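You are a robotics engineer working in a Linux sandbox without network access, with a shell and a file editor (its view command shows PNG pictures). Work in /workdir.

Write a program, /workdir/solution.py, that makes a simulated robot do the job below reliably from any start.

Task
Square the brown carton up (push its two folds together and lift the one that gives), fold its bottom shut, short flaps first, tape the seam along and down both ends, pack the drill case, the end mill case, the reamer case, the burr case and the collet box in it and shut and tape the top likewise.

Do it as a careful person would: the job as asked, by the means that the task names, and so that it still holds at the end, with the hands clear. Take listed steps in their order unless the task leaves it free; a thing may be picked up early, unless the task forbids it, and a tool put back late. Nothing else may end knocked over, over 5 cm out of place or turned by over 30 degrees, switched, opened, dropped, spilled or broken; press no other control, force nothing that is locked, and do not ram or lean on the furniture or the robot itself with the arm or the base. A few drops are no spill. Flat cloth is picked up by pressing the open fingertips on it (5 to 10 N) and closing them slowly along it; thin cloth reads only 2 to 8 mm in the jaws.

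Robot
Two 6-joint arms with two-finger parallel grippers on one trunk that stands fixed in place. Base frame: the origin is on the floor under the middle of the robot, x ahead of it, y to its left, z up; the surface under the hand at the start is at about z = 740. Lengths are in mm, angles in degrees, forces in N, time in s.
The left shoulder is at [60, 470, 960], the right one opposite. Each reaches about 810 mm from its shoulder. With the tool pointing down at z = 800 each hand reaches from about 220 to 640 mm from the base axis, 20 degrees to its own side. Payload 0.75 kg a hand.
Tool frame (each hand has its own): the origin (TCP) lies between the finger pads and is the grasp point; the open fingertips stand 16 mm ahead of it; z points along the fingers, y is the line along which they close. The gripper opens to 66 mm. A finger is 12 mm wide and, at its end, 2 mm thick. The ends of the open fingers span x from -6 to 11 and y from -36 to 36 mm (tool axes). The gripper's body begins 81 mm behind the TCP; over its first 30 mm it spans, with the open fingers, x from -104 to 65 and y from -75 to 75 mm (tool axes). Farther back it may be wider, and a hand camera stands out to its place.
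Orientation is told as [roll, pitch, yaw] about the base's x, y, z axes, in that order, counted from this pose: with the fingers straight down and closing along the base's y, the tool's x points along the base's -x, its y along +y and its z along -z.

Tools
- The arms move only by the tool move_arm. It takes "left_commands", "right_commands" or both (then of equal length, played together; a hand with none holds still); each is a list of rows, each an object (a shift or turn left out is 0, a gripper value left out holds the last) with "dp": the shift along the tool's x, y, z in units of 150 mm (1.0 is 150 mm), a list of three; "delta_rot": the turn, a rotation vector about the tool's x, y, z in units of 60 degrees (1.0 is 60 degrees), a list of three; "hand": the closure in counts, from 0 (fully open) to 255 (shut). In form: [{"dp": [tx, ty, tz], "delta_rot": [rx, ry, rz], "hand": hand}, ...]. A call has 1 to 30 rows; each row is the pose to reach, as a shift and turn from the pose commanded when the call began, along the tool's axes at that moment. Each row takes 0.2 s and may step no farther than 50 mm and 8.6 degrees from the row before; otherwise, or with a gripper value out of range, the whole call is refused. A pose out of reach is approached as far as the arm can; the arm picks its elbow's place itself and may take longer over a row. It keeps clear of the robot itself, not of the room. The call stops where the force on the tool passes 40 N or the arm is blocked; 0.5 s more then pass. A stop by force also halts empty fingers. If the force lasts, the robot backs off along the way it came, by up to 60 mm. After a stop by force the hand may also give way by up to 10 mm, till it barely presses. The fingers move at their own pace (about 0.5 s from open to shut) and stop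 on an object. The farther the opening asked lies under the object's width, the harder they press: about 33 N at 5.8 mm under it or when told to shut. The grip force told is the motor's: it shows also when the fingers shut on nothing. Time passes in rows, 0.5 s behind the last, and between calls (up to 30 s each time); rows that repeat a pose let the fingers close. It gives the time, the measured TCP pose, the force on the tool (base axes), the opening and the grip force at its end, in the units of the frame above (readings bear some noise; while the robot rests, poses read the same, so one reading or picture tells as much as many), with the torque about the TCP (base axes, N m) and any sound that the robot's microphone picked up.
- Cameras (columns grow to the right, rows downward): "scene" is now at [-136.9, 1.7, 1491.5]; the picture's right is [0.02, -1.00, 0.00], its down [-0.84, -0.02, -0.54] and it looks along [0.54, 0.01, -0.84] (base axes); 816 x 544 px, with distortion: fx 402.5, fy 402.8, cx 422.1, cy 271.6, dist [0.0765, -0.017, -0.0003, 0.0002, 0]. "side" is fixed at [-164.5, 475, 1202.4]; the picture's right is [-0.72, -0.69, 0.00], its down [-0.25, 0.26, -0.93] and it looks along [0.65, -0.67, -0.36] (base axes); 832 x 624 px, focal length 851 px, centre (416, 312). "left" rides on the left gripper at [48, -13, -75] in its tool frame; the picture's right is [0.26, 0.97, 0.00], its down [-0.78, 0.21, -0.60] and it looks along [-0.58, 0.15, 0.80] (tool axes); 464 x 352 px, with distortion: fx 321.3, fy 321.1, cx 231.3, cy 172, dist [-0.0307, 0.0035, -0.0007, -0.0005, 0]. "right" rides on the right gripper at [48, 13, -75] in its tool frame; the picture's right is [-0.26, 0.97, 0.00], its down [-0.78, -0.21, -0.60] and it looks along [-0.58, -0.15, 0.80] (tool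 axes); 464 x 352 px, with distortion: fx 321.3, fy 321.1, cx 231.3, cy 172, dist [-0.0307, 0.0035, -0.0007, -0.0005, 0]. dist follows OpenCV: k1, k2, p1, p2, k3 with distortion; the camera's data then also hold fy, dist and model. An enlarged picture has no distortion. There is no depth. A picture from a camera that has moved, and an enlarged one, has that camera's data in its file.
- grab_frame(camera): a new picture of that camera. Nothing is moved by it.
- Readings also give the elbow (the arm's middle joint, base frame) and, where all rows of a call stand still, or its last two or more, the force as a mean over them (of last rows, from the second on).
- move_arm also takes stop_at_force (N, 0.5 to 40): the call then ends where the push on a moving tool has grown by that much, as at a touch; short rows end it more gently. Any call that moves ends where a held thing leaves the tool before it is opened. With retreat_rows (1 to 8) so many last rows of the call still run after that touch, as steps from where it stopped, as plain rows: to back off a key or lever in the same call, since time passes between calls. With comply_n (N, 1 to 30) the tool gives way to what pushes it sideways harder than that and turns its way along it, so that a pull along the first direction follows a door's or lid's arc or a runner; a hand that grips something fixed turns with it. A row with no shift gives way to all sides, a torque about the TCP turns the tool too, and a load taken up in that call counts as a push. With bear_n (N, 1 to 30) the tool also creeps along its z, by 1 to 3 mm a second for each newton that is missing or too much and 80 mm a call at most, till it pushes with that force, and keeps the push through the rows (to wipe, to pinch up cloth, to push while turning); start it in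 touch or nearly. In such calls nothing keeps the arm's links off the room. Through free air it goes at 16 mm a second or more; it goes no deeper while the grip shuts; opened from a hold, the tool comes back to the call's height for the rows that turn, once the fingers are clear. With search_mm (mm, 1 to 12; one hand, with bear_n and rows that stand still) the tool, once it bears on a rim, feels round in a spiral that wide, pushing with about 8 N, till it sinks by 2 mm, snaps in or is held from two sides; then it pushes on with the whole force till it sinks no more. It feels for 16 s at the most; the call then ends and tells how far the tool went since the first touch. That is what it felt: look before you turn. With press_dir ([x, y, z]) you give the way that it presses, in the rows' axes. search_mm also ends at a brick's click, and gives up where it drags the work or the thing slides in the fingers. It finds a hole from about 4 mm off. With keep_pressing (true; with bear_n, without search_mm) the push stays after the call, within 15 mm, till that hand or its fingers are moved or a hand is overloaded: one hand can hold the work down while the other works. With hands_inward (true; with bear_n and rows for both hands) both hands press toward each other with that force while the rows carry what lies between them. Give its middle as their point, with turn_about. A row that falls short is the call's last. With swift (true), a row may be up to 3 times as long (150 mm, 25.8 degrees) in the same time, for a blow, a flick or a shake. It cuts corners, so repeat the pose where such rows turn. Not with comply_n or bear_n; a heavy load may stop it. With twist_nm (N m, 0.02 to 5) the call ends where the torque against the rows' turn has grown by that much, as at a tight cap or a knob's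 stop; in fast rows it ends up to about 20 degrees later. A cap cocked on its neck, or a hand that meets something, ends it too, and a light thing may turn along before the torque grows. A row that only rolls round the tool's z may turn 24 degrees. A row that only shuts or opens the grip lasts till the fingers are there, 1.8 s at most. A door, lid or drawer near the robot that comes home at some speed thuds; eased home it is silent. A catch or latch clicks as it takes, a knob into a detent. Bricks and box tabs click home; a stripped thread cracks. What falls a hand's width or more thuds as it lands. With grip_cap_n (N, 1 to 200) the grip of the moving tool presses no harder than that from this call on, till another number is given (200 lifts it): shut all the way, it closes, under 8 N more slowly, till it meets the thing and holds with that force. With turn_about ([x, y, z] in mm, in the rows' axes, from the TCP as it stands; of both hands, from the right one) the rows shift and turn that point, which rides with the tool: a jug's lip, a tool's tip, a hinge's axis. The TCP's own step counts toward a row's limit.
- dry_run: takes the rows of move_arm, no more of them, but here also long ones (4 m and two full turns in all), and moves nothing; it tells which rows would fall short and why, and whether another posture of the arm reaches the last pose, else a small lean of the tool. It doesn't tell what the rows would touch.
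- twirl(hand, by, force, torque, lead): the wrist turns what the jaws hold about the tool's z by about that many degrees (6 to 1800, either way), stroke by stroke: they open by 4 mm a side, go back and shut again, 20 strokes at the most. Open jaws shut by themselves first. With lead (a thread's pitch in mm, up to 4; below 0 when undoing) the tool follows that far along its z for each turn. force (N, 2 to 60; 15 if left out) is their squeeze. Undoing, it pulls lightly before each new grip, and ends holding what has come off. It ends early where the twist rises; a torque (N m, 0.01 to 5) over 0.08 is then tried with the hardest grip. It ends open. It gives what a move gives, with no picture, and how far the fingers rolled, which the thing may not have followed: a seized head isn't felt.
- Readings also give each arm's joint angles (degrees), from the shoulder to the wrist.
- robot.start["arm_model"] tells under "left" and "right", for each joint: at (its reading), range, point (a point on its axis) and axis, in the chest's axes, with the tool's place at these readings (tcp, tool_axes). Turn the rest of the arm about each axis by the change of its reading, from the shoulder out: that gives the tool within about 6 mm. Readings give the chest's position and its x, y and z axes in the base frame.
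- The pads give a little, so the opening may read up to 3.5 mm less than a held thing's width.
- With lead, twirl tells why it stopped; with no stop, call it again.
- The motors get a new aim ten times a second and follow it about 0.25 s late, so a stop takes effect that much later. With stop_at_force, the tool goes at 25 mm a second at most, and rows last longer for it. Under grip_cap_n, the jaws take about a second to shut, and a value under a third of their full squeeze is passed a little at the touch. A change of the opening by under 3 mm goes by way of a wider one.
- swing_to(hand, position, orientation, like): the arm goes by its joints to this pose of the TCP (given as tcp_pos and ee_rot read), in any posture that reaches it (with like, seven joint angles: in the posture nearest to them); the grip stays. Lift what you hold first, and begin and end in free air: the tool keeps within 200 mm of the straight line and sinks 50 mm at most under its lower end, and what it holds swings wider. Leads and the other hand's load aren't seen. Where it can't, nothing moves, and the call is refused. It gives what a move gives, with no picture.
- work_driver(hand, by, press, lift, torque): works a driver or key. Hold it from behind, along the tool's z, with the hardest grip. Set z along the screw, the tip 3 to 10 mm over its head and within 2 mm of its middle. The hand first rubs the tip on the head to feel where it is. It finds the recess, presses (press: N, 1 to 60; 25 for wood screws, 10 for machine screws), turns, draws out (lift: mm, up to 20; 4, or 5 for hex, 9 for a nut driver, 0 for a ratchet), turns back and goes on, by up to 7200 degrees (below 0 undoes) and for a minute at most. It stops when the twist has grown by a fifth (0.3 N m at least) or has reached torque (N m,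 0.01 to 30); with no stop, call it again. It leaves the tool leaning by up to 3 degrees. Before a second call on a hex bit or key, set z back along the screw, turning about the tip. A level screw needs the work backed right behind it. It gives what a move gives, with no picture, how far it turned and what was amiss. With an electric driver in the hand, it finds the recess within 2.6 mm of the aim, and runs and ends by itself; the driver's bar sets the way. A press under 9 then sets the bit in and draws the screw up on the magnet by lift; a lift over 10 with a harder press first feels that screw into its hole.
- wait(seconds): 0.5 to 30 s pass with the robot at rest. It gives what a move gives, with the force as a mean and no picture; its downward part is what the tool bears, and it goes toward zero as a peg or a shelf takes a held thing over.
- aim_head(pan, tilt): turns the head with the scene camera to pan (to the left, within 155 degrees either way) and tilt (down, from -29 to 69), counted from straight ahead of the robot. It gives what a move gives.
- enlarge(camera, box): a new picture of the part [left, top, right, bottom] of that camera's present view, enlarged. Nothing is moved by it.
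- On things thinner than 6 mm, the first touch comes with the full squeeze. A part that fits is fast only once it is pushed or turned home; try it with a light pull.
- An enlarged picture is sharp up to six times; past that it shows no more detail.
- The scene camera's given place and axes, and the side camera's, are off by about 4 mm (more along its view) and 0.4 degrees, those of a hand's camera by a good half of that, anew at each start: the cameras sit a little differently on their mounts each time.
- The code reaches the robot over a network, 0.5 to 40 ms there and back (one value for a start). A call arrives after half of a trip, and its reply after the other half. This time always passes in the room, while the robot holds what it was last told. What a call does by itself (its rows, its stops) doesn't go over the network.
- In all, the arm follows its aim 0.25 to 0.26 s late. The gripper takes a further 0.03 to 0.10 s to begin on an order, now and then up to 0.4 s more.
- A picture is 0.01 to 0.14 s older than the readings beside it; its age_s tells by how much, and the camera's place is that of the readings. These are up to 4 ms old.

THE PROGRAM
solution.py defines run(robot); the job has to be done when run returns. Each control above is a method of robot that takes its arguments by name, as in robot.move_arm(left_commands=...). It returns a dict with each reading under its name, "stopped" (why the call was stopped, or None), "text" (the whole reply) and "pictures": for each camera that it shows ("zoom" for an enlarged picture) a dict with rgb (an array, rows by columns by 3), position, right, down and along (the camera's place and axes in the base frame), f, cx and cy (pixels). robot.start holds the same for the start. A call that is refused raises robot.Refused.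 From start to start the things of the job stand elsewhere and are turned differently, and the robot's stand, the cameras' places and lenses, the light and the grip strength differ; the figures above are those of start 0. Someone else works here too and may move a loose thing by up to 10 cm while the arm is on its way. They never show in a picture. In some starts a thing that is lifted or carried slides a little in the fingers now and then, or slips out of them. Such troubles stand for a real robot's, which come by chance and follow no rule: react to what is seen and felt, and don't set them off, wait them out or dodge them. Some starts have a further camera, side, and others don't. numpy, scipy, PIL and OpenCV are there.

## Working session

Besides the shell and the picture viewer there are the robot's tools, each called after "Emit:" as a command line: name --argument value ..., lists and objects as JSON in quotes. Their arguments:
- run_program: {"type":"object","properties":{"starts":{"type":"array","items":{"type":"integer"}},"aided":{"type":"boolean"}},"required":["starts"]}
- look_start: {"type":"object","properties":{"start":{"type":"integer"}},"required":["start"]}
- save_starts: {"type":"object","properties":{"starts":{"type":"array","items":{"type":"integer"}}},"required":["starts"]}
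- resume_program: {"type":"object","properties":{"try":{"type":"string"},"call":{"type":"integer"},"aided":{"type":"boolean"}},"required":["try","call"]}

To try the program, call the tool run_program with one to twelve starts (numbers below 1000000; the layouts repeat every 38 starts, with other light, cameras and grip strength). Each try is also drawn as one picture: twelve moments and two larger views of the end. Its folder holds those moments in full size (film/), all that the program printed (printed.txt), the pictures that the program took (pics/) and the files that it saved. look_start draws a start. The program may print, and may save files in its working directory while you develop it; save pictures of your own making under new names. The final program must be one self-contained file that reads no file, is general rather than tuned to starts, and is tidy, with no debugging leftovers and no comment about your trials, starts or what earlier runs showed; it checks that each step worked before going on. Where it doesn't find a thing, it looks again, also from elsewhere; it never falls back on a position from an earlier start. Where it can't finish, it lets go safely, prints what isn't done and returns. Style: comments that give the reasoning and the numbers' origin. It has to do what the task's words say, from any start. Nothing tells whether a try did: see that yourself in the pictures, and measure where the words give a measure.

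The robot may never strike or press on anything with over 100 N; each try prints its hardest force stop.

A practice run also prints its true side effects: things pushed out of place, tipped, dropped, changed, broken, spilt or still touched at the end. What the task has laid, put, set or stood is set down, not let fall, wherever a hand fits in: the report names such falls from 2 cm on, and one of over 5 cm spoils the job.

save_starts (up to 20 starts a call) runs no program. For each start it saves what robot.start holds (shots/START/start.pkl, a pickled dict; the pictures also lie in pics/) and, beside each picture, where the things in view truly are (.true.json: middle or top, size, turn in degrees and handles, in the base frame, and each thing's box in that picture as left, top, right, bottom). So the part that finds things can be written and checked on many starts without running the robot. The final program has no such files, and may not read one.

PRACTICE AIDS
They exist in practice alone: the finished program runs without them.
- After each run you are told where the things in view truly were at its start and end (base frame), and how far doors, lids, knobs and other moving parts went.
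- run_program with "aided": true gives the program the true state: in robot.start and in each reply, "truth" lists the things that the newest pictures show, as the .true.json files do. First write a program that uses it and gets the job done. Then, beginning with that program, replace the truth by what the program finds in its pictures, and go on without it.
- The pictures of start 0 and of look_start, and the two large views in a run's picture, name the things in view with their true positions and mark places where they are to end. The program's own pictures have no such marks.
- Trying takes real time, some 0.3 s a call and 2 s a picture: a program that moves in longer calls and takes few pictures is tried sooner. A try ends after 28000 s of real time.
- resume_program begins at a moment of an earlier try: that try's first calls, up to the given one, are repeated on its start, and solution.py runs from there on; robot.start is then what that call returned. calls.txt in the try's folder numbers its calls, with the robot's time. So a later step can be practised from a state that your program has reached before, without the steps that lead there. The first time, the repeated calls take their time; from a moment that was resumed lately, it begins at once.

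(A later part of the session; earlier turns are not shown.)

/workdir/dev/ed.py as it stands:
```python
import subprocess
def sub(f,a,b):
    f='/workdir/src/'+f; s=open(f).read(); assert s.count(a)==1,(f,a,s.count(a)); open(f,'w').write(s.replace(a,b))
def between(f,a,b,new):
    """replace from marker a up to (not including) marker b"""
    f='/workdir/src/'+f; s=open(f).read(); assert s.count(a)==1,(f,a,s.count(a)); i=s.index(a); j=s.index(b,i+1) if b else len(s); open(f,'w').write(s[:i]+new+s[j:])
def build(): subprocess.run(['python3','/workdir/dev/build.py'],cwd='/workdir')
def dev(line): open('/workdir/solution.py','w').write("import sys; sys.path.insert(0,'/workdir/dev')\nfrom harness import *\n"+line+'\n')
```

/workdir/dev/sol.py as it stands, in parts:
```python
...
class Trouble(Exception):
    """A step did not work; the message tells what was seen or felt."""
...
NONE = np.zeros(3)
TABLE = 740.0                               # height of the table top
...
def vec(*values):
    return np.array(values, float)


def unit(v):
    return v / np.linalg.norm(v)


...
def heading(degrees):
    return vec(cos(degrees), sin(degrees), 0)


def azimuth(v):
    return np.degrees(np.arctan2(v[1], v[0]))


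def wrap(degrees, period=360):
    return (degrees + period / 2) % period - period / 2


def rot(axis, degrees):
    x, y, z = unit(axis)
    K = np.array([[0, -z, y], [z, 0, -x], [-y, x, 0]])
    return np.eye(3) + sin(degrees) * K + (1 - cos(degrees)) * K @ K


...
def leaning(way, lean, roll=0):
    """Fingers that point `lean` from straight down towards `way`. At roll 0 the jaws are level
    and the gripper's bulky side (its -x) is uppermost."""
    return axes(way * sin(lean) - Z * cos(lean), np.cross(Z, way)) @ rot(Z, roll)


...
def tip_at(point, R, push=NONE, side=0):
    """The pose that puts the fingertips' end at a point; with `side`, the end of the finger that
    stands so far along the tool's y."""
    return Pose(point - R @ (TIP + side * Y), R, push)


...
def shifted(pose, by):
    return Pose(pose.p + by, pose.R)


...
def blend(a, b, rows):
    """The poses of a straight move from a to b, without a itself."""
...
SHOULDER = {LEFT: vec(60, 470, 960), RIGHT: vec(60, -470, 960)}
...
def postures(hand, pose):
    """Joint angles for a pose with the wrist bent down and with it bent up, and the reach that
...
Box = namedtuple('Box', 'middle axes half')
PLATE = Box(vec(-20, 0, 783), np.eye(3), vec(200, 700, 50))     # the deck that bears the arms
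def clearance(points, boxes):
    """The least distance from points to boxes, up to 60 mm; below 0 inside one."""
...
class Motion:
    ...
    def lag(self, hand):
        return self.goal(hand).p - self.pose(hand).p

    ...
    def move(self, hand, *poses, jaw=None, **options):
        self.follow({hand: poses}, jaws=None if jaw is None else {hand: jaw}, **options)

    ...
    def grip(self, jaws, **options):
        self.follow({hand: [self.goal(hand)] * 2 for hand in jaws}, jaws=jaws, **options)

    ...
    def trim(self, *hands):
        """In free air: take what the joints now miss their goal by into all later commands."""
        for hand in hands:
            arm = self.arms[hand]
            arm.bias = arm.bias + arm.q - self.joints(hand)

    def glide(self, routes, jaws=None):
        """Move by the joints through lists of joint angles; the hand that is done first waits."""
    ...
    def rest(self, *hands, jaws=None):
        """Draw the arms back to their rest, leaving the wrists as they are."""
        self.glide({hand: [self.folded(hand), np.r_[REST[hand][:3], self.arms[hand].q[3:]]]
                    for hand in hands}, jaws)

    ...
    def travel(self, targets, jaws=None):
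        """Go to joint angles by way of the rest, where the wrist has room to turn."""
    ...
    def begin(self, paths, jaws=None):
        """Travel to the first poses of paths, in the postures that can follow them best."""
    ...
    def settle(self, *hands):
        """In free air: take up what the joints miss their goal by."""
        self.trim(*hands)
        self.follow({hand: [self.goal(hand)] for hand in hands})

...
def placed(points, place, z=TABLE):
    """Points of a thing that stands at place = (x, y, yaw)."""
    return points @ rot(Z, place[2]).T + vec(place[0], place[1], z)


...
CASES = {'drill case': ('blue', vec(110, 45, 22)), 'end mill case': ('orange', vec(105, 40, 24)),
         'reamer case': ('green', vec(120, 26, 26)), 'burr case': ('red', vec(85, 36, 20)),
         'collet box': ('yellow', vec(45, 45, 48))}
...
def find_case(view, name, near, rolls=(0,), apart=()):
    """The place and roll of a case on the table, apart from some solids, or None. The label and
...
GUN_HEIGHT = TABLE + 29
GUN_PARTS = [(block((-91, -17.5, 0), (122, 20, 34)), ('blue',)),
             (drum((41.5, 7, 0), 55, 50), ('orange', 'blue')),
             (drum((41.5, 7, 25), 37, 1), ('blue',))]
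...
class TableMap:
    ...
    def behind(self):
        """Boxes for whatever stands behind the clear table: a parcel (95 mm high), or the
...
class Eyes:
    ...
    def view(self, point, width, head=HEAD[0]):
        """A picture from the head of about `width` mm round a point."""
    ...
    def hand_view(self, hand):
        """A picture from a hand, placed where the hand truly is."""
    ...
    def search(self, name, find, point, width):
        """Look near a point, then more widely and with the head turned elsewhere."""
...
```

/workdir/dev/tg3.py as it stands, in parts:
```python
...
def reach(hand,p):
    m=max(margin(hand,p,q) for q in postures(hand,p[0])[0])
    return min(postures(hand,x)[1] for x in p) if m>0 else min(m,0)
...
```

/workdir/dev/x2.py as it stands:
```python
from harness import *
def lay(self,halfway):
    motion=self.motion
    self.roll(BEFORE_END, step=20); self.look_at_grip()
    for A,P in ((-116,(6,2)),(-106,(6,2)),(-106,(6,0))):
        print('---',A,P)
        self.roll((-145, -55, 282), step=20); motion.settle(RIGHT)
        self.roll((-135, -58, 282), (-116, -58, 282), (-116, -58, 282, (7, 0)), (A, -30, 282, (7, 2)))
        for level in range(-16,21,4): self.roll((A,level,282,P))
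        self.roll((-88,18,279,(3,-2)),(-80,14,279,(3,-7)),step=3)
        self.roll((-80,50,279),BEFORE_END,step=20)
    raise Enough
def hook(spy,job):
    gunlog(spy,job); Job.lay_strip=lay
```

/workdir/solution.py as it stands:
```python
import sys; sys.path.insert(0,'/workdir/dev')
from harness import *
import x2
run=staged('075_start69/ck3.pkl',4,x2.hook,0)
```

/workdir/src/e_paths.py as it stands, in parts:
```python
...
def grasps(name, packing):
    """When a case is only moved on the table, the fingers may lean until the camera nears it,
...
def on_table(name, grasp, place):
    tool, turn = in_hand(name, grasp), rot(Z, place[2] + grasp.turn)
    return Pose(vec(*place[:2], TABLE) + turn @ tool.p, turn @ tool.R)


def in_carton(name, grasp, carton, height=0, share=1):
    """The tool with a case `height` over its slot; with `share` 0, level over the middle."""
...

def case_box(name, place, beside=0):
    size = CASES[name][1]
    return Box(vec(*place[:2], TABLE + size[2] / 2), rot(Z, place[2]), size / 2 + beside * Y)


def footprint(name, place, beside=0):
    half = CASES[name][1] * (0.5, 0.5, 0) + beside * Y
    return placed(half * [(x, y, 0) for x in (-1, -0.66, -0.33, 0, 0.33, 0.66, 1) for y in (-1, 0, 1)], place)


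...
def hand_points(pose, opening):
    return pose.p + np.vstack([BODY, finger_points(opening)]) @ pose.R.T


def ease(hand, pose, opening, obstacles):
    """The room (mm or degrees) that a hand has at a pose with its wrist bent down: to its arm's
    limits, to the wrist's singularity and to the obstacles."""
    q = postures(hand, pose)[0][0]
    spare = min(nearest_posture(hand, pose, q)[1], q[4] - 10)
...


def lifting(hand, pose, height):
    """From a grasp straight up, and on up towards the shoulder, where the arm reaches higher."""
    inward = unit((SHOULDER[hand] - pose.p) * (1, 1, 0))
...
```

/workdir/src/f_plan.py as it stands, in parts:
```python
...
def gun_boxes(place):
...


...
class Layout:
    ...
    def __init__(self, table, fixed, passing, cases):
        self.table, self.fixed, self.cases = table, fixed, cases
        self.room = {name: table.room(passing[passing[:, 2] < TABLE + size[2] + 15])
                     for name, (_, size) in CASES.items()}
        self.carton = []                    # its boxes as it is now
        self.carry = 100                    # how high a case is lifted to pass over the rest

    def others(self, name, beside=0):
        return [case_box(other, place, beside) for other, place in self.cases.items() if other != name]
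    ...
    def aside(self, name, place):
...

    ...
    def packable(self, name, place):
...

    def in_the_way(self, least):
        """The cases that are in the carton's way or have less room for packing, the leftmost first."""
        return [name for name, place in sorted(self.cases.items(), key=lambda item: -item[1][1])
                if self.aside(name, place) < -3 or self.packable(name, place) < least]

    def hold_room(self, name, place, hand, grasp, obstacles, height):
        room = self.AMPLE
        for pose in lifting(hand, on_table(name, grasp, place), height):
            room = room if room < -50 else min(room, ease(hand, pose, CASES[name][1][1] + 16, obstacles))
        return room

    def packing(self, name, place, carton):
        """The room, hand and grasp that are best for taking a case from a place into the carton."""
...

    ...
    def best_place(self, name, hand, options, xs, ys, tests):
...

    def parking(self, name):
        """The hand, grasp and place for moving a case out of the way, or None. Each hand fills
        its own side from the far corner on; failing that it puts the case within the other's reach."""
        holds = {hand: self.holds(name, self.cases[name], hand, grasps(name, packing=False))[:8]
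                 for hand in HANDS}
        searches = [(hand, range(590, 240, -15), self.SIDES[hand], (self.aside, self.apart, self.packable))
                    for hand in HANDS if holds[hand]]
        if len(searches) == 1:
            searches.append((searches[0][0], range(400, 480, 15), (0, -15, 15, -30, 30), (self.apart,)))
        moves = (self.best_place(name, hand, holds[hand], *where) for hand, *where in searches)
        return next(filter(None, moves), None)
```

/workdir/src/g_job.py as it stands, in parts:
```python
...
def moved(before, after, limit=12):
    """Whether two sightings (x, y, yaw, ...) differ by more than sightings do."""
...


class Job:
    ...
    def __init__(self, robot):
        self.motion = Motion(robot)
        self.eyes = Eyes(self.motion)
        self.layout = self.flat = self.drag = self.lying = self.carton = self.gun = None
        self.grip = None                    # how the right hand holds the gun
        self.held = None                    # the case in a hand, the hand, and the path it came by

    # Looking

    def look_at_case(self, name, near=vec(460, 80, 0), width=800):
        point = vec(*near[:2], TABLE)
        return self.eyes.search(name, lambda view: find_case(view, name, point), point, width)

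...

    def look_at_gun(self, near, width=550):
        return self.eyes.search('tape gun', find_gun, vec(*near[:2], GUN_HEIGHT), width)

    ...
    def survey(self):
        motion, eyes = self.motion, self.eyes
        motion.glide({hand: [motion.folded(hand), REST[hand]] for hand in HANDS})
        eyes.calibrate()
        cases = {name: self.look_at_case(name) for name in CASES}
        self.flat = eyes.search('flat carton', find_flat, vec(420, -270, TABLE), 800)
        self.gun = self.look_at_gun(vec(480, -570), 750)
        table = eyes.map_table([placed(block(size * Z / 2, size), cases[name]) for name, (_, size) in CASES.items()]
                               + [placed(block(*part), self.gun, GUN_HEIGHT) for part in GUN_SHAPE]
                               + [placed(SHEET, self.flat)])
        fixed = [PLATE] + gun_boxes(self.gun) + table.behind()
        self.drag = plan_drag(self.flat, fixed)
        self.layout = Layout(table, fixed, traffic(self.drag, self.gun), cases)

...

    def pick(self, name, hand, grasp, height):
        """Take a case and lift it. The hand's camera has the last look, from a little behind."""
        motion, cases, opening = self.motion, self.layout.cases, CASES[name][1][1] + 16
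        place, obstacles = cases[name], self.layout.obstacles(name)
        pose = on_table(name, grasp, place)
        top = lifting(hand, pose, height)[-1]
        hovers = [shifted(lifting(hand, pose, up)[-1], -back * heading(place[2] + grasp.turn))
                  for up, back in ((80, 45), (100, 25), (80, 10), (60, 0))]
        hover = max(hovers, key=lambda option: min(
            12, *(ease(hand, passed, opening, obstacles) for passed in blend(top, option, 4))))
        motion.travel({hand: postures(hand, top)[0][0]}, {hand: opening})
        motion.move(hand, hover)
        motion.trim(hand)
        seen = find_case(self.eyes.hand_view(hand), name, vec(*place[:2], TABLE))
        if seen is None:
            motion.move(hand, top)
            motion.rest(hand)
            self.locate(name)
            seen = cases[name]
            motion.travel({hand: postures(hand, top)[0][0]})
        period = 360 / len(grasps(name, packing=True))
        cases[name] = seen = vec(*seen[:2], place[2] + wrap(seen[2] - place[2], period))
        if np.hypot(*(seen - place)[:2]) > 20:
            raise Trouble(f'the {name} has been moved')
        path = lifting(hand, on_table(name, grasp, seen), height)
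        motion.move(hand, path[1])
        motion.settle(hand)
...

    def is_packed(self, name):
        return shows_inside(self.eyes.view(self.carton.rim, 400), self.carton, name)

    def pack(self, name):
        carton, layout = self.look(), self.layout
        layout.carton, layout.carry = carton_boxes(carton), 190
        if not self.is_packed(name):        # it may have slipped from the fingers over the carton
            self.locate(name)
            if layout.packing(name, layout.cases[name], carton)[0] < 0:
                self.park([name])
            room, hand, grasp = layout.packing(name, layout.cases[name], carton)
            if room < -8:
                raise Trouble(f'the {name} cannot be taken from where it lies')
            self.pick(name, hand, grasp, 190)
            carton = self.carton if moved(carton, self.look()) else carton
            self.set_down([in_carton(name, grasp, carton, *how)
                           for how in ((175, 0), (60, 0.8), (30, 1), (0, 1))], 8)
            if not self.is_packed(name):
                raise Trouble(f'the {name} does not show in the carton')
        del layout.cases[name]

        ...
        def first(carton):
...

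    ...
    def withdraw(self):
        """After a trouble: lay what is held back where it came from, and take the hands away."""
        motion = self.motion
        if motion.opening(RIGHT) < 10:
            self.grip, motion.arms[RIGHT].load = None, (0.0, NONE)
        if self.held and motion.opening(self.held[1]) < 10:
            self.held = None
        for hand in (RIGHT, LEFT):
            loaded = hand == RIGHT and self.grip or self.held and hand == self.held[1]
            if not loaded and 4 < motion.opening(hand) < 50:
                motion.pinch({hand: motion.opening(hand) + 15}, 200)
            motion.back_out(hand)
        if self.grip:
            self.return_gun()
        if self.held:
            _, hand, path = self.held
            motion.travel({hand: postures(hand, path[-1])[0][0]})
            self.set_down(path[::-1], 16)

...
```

View /workdir/view/s.png

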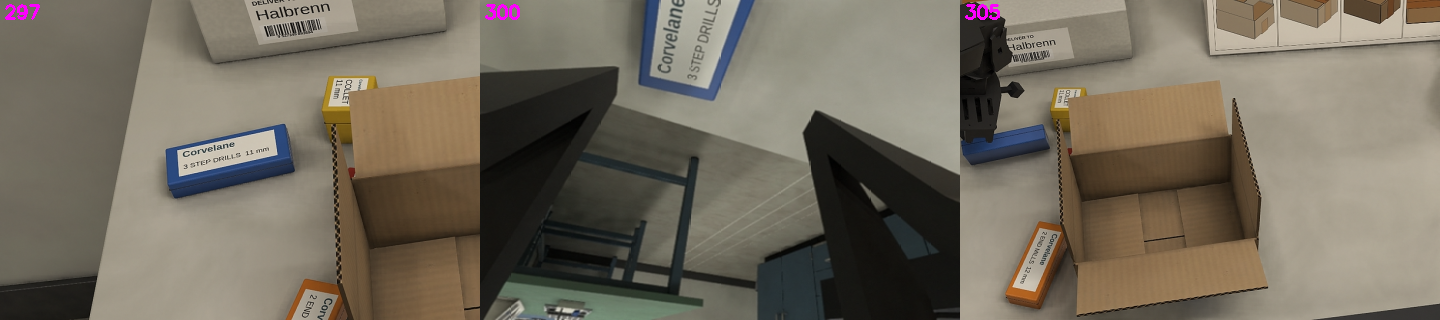

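```bash
cd /workdir/dev; python3 - <<'EOF'
from ed import *
sub('e_paths.py','''def case_box(name''','''def drawing(hand, point, way, lean, roll):
    """The shut fingertips come down on a point and draw it along `way`, pressing with 6 N. They
    lean away from the shoulder, which lengthens the arm's reach."""
    out = unit((point - SHOULDER[hand]) * (1, 1, 0))
    R = leaning(out, lean, roll)
    return [tip_at(point + 70 * Z - 25 * out, R), tip_at(point + 15 * Z, R), tip_at(point, R, -6 * Z),
            tip_at(point + way, R, -6 * Z), tip_at(point + way + 15 * Z, R), tip_at(point + way + 70 * Z - 10 * out, R)]


def case_box(name''')
sub('f_plan.py','''        self.carry = 100                    # how high a case is lifted to pass over the rest
''','''        self.carry = 100                    # how high a case is lifted to pass over the rest
        self.parked = set()
''')
between('f_plan.py','    def in_the_way(self','    def hold_room','''    def in_the_way(self, name):
        return self.aside(name, self.cases[name]) < -3

    def to_move(self):
        """The cases in the carton's way, and once those that would be hard to pack; leftmost first."""
        return [name for name, place in sorted(self.cases.items(), key=lambda item: -item[1][1])
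                if self.in_the_way(name) or name not in self.parked and self.packable(name, place) < 0]

''')
between('f_plan.py','    def parking(self',None,'''    def all_holds(self, name):
        holds = {hand: self.holds(name, self.cases[name], hand, grasps(name, packing=False))[:8] for hand in HANDS}
        return {hand: options for hand, options in holds.items() if options}

    def parking(self, name):
        """The hand, grasp and place for moving a case, or None. Each hand fills its own side from
        the far corner on. Failing that, a case that is in the way goes where it will have to be
        moved again: within the other hand's reach, or to wait for room near the carton."""
        holds = self.all_holds(name)
        sides = [(hand, range(590, 240, -15), self.SIDES[hand]) for hand in holds]
        searches = [(*side, (self.aside, self.apart, self.packable)) for side in sides]
        if len(holds) == 1:
            searches.append((*holds, range(400, 480, 15), (0, -15, 15, -30, 30), (self.apart,)))
        if self.in_the_way(name):
            searches += [(*side, (self.aside, self.apart)) for side in sides]
        moves = (self.best_place(name, hand, holds[hand], *where) for hand, *where in searches)
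        return next(filter(None, moves), None)

    def best_drawing(self, name, options):
        """Of (hand, point, way), the hand and path with the most room for it and the case, or None.
        Near full stretch the force reading runs wild, so 15 mm of reach are kept in hand."""
        place, obstacles, best = vec(*self.cases[name][:3]), self.obstacles(name), (-4, None)
        for hand, point, way in options:
            room = min(self.AMPLE, *(clearance(footprint(name, place + k * way), obstacles) for k in (0.3, 0.6, 1)))
            for lean, roll in ((lean, roll) for lean in (20, 32, 44, 54) for roll in (0, 90, -90)):
                path = drawing(hand, point, way, lean, roll)
                score = min(room, *(min(ease(hand, pose, 0, obstacles), postures(hand, pose)[1] - 15)
                                    for pose in path)) - lean / 20
                best = max(best, (score, (hand, path)), key=lambda option: option[0])
        return best[1]

    def drawing_near(self, name):
        """For a case that no grasp reaches. Drawn by its nearer end, it also swings into line."""
        size, options = CASES[name][1], []
        ends = placed(np.array([(k * (size[0] / 2 - 16), 0, size[2]) for k in (-1, 1)]), self.cases[name])
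        for turn, hand in ((turn, hand) for turn in (0, -25, 25, -50, 50) for hand in HANDS):
            point = min(ends, key=lambda end: np.linalg.norm(end - SHOULDER[hand]))
            options.append((hand, point, 65 * heading(azimuth(SHOULDER[hand] - point) + turn)))
        return self.best_drawing(name, options)

    def toppling(self, name):
        """For a case that stands on its narrow side: drawn across by its top, it falls flat."""
        place = self.cases[name]
        point = vec(*place[:2], TABLE + CASES[name][1][1])
        return self.best_drawing(name, [(hand, point, 35 * heading(place[2] + turn))
                                        for hand in HANDS for turn in (90, -90)])
''')
between('g_job.py','    def look_at_case(self','    def look_at_gun','''    def find(self, name, near, view):
        """A case that a hand has lost or missed may lie on any side, and then look like the gun's handle."""
        gun = [placed(solid, self.gun, GUN_HEIGHT) for solid, _ in GUN_PARTS]
        return find_case(view, name, vec(*near[:2], TABLE), (0, 90, 180) if name in self.upset else (0,), gun)

    def look_at_case(self, name, near=vec(460, 80, 0), width=800):
        return self.eyes.search(name, partial(self.find, name, near), vec(*near[:2], TABLE), width)

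    def look_from_above(self, name):
        """The carton may hide a case from the head, but not from a hand over it."""
        point, obstacles = vec(*self.layout.cases[name][:2], TABLE), self.layout.obstacles(name)
        options = [(hand, tip_at(point + 200 * Z - back * heading(way), leaning(heading(way), lean)))
                   for back, lean in ((50, -15), (120, 0)) for hand in HANDS for way in range(0, 360, 30)]
        hand, pose = max(options, key=lambda option: min(ease(*option, 66, obstacles), 30))
        self.motion.begin({hand: [pose]}, {hand: 66})
        seen = self.find(name, point, self.eyes.hand_view(hand))
        self.motion.rest(hand)
        return seen

    def locate(self, name):
        """Look for a case where it was, from above, and all over the table."""
        place = self.layout.cases[name]
        seen = self.find(name, place, self.eyes.view(vec(*place[:2], TABLE), 450))
        seen = self.look_from_above(name) if seen is None else seen
        self.layout.cases[name] = self.look_at_case(name, place) if seen is None else seen

''')
sub('g_job.py','''        cases = {name: self.look_at_case(name) for name in CASES}
        self.flat = eyes.search('flat carton', find_flat, vec(420, -270, TABLE), 800)
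        self.gun = self.look_at_gun(vec(480, -570), 750)
''','''        self.flat = eyes.search('flat carton', find_flat, vec(420, -270, TABLE), 800)
        self.gun = self.look_at_gun(vec(480, -570), 750)
        cases = {name: self.look_at_case(name) for name in CASES}
''')
sub('g_job.py','''        self.held = None                    # the case in a hand, the hand, and the path it came by
''','''        self.held = None                    # the case in a hand, the hand, and the path it came by
        self.sunk = NONE                    # how far under its plan that hand found the table
        self.upset = set()                  # cases that may not lie label up any more
''')
between('g_job.py','    def pick(self','    def is_packed','''    def aim_at(self, name, hand, grasp, height):
        """Bring the open hand over a case; its camera has the last look, from a little behind."""
        motion, cases, opening = self.motion, self.layout.cases, CASES[name][1][1] + 16
        place, obstacles = cases[name], self.layout.obstacles(name)
        pose = on_table(name, grasp, place)
        top = lifting(hand, pose, height)[-1]
        hovers = [shifted(lifting(hand, pose, up)[-1], -back * heading(place[2] + grasp.turn))
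                  for up, back in ((80, 45), (100, 25), (80, 10), (60, 0))]
        hover = max(hovers, key=lambda option: min(
            12, *(ease(hand, passed, opening, obstacles) for passed in blend(top, option, 4))))
        motion.travel({hand: postures(hand, top)[0][0]}, {hand: opening})
        motion.move(hand, hover)
        motion.trim(hand)
        seen = self.find(name, place, self.eyes.hand_view(hand))
        if seen is None:
            motion.move(hand, top)
            motion.rest(hand)
            self.locate(name)
            seen = cases[name]
            motion.travel({hand: postures(hand, top)[0][0]})
        turn = wrap(seen[2] - place[2], 360 / len(grasps(name, packing=True)))
        cases[name] = vec(*seen[:2], place[2] + turn, seen[3])
        if moved(place, cases[name], 20):
            raise Trouble(f'the {name} has been moved')

    def pick(self, name, hand, grasp, height):
        """Take a case and lift it. The cases are so low that the fingers first feel for the table."""
        motion = self.motion
        self.aim_at(name, hand, grasp, height)
        path = lifting(hand, on_table(name, grasp, self.layout.cases[name]), height)
        motion.move(hand, path[1])
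        motion.settle(hand)
        upset, self.upset = self.upset, self.upset | {name}
        gap = hand_points(path[0], motion.opening(hand))[:, 2].min() - TABLE
        motion.move(hand, shifted(path[0], -gap * Z), shifted(path[0], -(gap + 3) * Z)._replace(push=-3 * Z), step=10)
        self.sunk = (path[0].p[2] - gap - motion.pose(hand).p[2]) * Z
        if self.sunk[2] < -13:
            raise Trouble(f'the fingers came down on something, not beside the {name}')
        path = [shifted(pose, -self.sunk) for pose in path]
        motion.move(hand, path[0])
        motion.grip({hand: 0}, grip_cap_n=200)
        self.check_held(name, hand)
        self.held = name, hand, path
        motion.move(hand, *path[1:], step=20)
        self.check_held(name, hand)
        self.upset = upset

    def check_held(self, name, hand):
        if not -6 < self.motion.opening(hand) - CASES[name][1][1] < 5:
            raise Trouble(f'the {name} is not squarely in the jaws ({self.motion.opening(hand)} mm)')

    def set_down(self, path, opening):
        """Carry the case to the first pose of a path, and on till it bears on what is under it."""
        motion, (name, hand, _) = self.motion, self.held
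        motion.glide({hand: [postures(hand, path[0])[0][0]]})
        motion.trim(hand)
        motion.move(hand, *path[1:-1], step=15)
        motion.settle(hand)
        motion.move(hand, path[-1]._replace(push=-1.5 * Z), step=6)
        if motion.lag(hand)[2] < -15:
            raise Trouble(f'the {name} is caught on something above its place')
        motion.grip({hand: motion.opening(hand) + opening + 1})
        self.held = None
        motion.move(hand, *path[-2::-1], step=20)
        motion.rest(hand)

    def draw(self, name, plan):
        """Move a case under the fingertips; tells whether there was a way to."""
        if plan:
            motion, (hand, path) = self.motion, plan
            motion.travel({hand: postures(hand, path[0])[0][0]}, {hand: 0})
            motion.move(hand, path[1], step=15)
            motion.settle(hand)
            motion.move(hand, *path[2:], step=8)
            motion.rest(hand)
            self.upset.add(name)
            self.locate(name)
        return bool(plan)

    def lay_flat(self, name):
        """Find a case, and tip it over if it stands on a narrow side."""
        layout, (_, width, height) = self.layout, CASES[name][1]
        self.locate(name)
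        for _ in range(3):
            if layout.cases[name][3] != 90 or abs(width - height) < 5:
                return
            self.draw(name, layout.toppling(name))
        raise Trouble(f'the {name} stands on its edge')

    def improve(self, names):
        """Put the first of these cases that allows it in a better place, or else draw one nearer."""
        layout = self.layout
        for name in names:
            if move := layout.parking(name):
                hand, grasp, place = move
                self.pick(name, hand, grasp, layout.carry)
                self.set_down(lifting(hand, shifted(on_table(name, grasp, place), -self.sunk), layout.carry)[::-1], 16)
                layout.cases[name] = self.look_at_case(name, place, 400)
                layout.parked.add(name)
                return True
        return any(not layout.all_holds(name) and self.draw(name, layout.drawing_near(name)) for name in names)

    def clear_table(self):
        layout = self.layout
        layout.carton = [Box(vec(*self.flat[:2], TABLE), rot(Z, self.flat[2]), vec(175, 123, 12))]
        for name in CASES:
            self.lay_flat(name)
        for _ in range(3 * len(CASES)):
            if not self.improve(layout.to_move()):
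                break
        for name in filter(layout.in_the_way, CASES):
            raise Trouble(f'there is no room to move the {name} out of the way')

''')
between('g_job.py','            self.locate(name)\n            if layout.packing','            self.pick(name, hand, grasp, 190)','''            self.lay_flat(name)
            for _ in range(3):
                if layout.packing(name, layout.cases[name], carton)[0] > 0 or not self.improve([name]):
                    break
            room, hand, grasp = layout.packing(name, layout.cases[name], carton)
            if room < -6:
                raise Trouble(f'the {name} cannot be taken from where it lies')
''')
sub('g_job.py',"self.set_down([in_carton(name, grasp, carton, *how)","self.set_down([shifted(in_carton(name, grasp, carton, *how), -self.sunk)")
sub('g_job.py','''        if self.held and motion.opening(self.held[1]) < 10:
            self.held = None
''','''        if self.held:
            self.upset.add(self.held[0])
            self.held = self.held if motion.opening(self.held[1]) > 10 else None
''')
build()
EOF
cat > t26.py <<'EOF'
from tv import *
from multiprocessing import Pool
def load(run):
    job=pickle.load(open(f'../runs/{run}/ck0.pkl','rb'))[2]; L=job.layout; L.parked=set(); L.carry=100
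    things=[]; L.carton=[Box(vec(*job.flat[:2],740),rot(Z,job.flat[2]),vec(175,123,12))]
    L.fixed=[PLATE]+gun_boxes(job.gun)+L.table.behind(); return L
def play(L):
    out=[]
    for it in range(15):
        names=L.to_move()
        for n in names:
            m=L.parking(n)
            if m: L.cases[n]=m[2]; L.parked.add(n); out.append(f'{n[0]}{m[0][0].upper()}>'+','.join(str(int(v)) for v in m[2][:2])); break
        else:
            for n in names:
                d=not L.all_holds(n) and L.drawing_near(n)
                if d:
                    w=d[1][3].p-d[1][2].p; L.cases[n]=vec(*L.cases[n][:3])+w; out.append(f'DRAW {n[0]}{d[0][0]} lean {np.degrees(np.arccos(-d[1][0].R[2,2])):.0f} {w[:2]}'); break
            else: break
    return ' '.join(out)+''.join(f' [{n}:{"WAY" if L.in_the_way(n) else ""}{L.packable(n,L.cases[n]):.0f}]' for n in CASES if L.in_the_way(n) or L.packable(n,L.cases[n])<0)
def one(a):
    run,ch=a; L=load(run); L.cases.update({k:vec(*v) for k,v in ch.items()}); t=time.time(); return f'{run} {ch} {play(L)} {time.time()-t:.0f}s'
if __name__=='__main__':
    print('\n'.join(Pool(2).map(one,[('075_start53',{}),('075_start54',{'burr case':(639,117,-94)}),('075_start66',{}),('075_start69',{}),('072_start45',{'burr case':(609,-13,-42)}),('072_start45',{'burr case':(650,0,90)}),('072_start39',{}),('072_start61',{})],1)))
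EOF
python3 t26.py
```

```text
075_start53 {} cL>590,190 eL>500,160 bL>425,175 rR>575,-715 dR>470,-760 18s
075_start54 {'burr case': (639, 117, -94)} eL>485,265 dL>410,265 rL>335,250 DRAW bl lean 32 [-56.7  31.9] bL>590,295 30s
075_start66 {} eL>560,160 bL>305,190 cL>485,190 dR>485,-580 rR>290,-670 [end mill case:-0] 27s
075_start69 {} cL>470,190 eL>290,190 dR>290,-625 bR>590,-610 rR>560,-760 21s
072_start45 {'burr case': (609, -13, -42)} rL>575,205 [burr case:-212] 4s
072_start45 {'burr case': (650, 0, 90)} rL>575,205 [burr case:-251] 5s
072_start39 {} eL>575,250 cL>590,145 bL>500,265 dL>425,250 rR>575,-655 11s
072_start61 {} bL>575,205 eL>500,205 dL>425,205 cL>575,130 rR>395,-760 9s
```

```bash
cd /workdir && ls && wc -l src/*.py && cat solution.py | head -30 && ls dev
```

```text
dev
pics
runs
shots
solution.py
src
start0
tools
view
   229 src/a_model.py
   278 src/b_arms.py
   525 src/c_vision.py
   113 src/d_eyes.py
   257 src/e_paths.py
   173 src/f_plan.py
   643 src/g_job.py
  2218 total
import sys; sys.path.insert(0,'/workdir/dev')
from harness import *
import x2
run=staged('075_start69/ck3.pkl',4,x2.hook,0)
__pycache__
build.py
col.py
ds.py
ed.py
ev.py
ev2.py
fake.py
harness.py
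job.py
kin.py
l.sh
lib.py
m.sh
ortho.py
p.py
plan.py
q.py
q.sh
sheet.py
sol.py
t1.py
t10.py
t11.py
t12.py
t2.py
t20.py
t21.py
t22.py
t23.py
t24.py
t25.py
t26.py
t3.py
t4.py
t5.py
t6.py
t7.py
t8.py
t9.py
te.py
tg.py
tg2.py
tg3.py
tgr.py
tt.py
tv.py
vis.py
x1.py
x2.py
```

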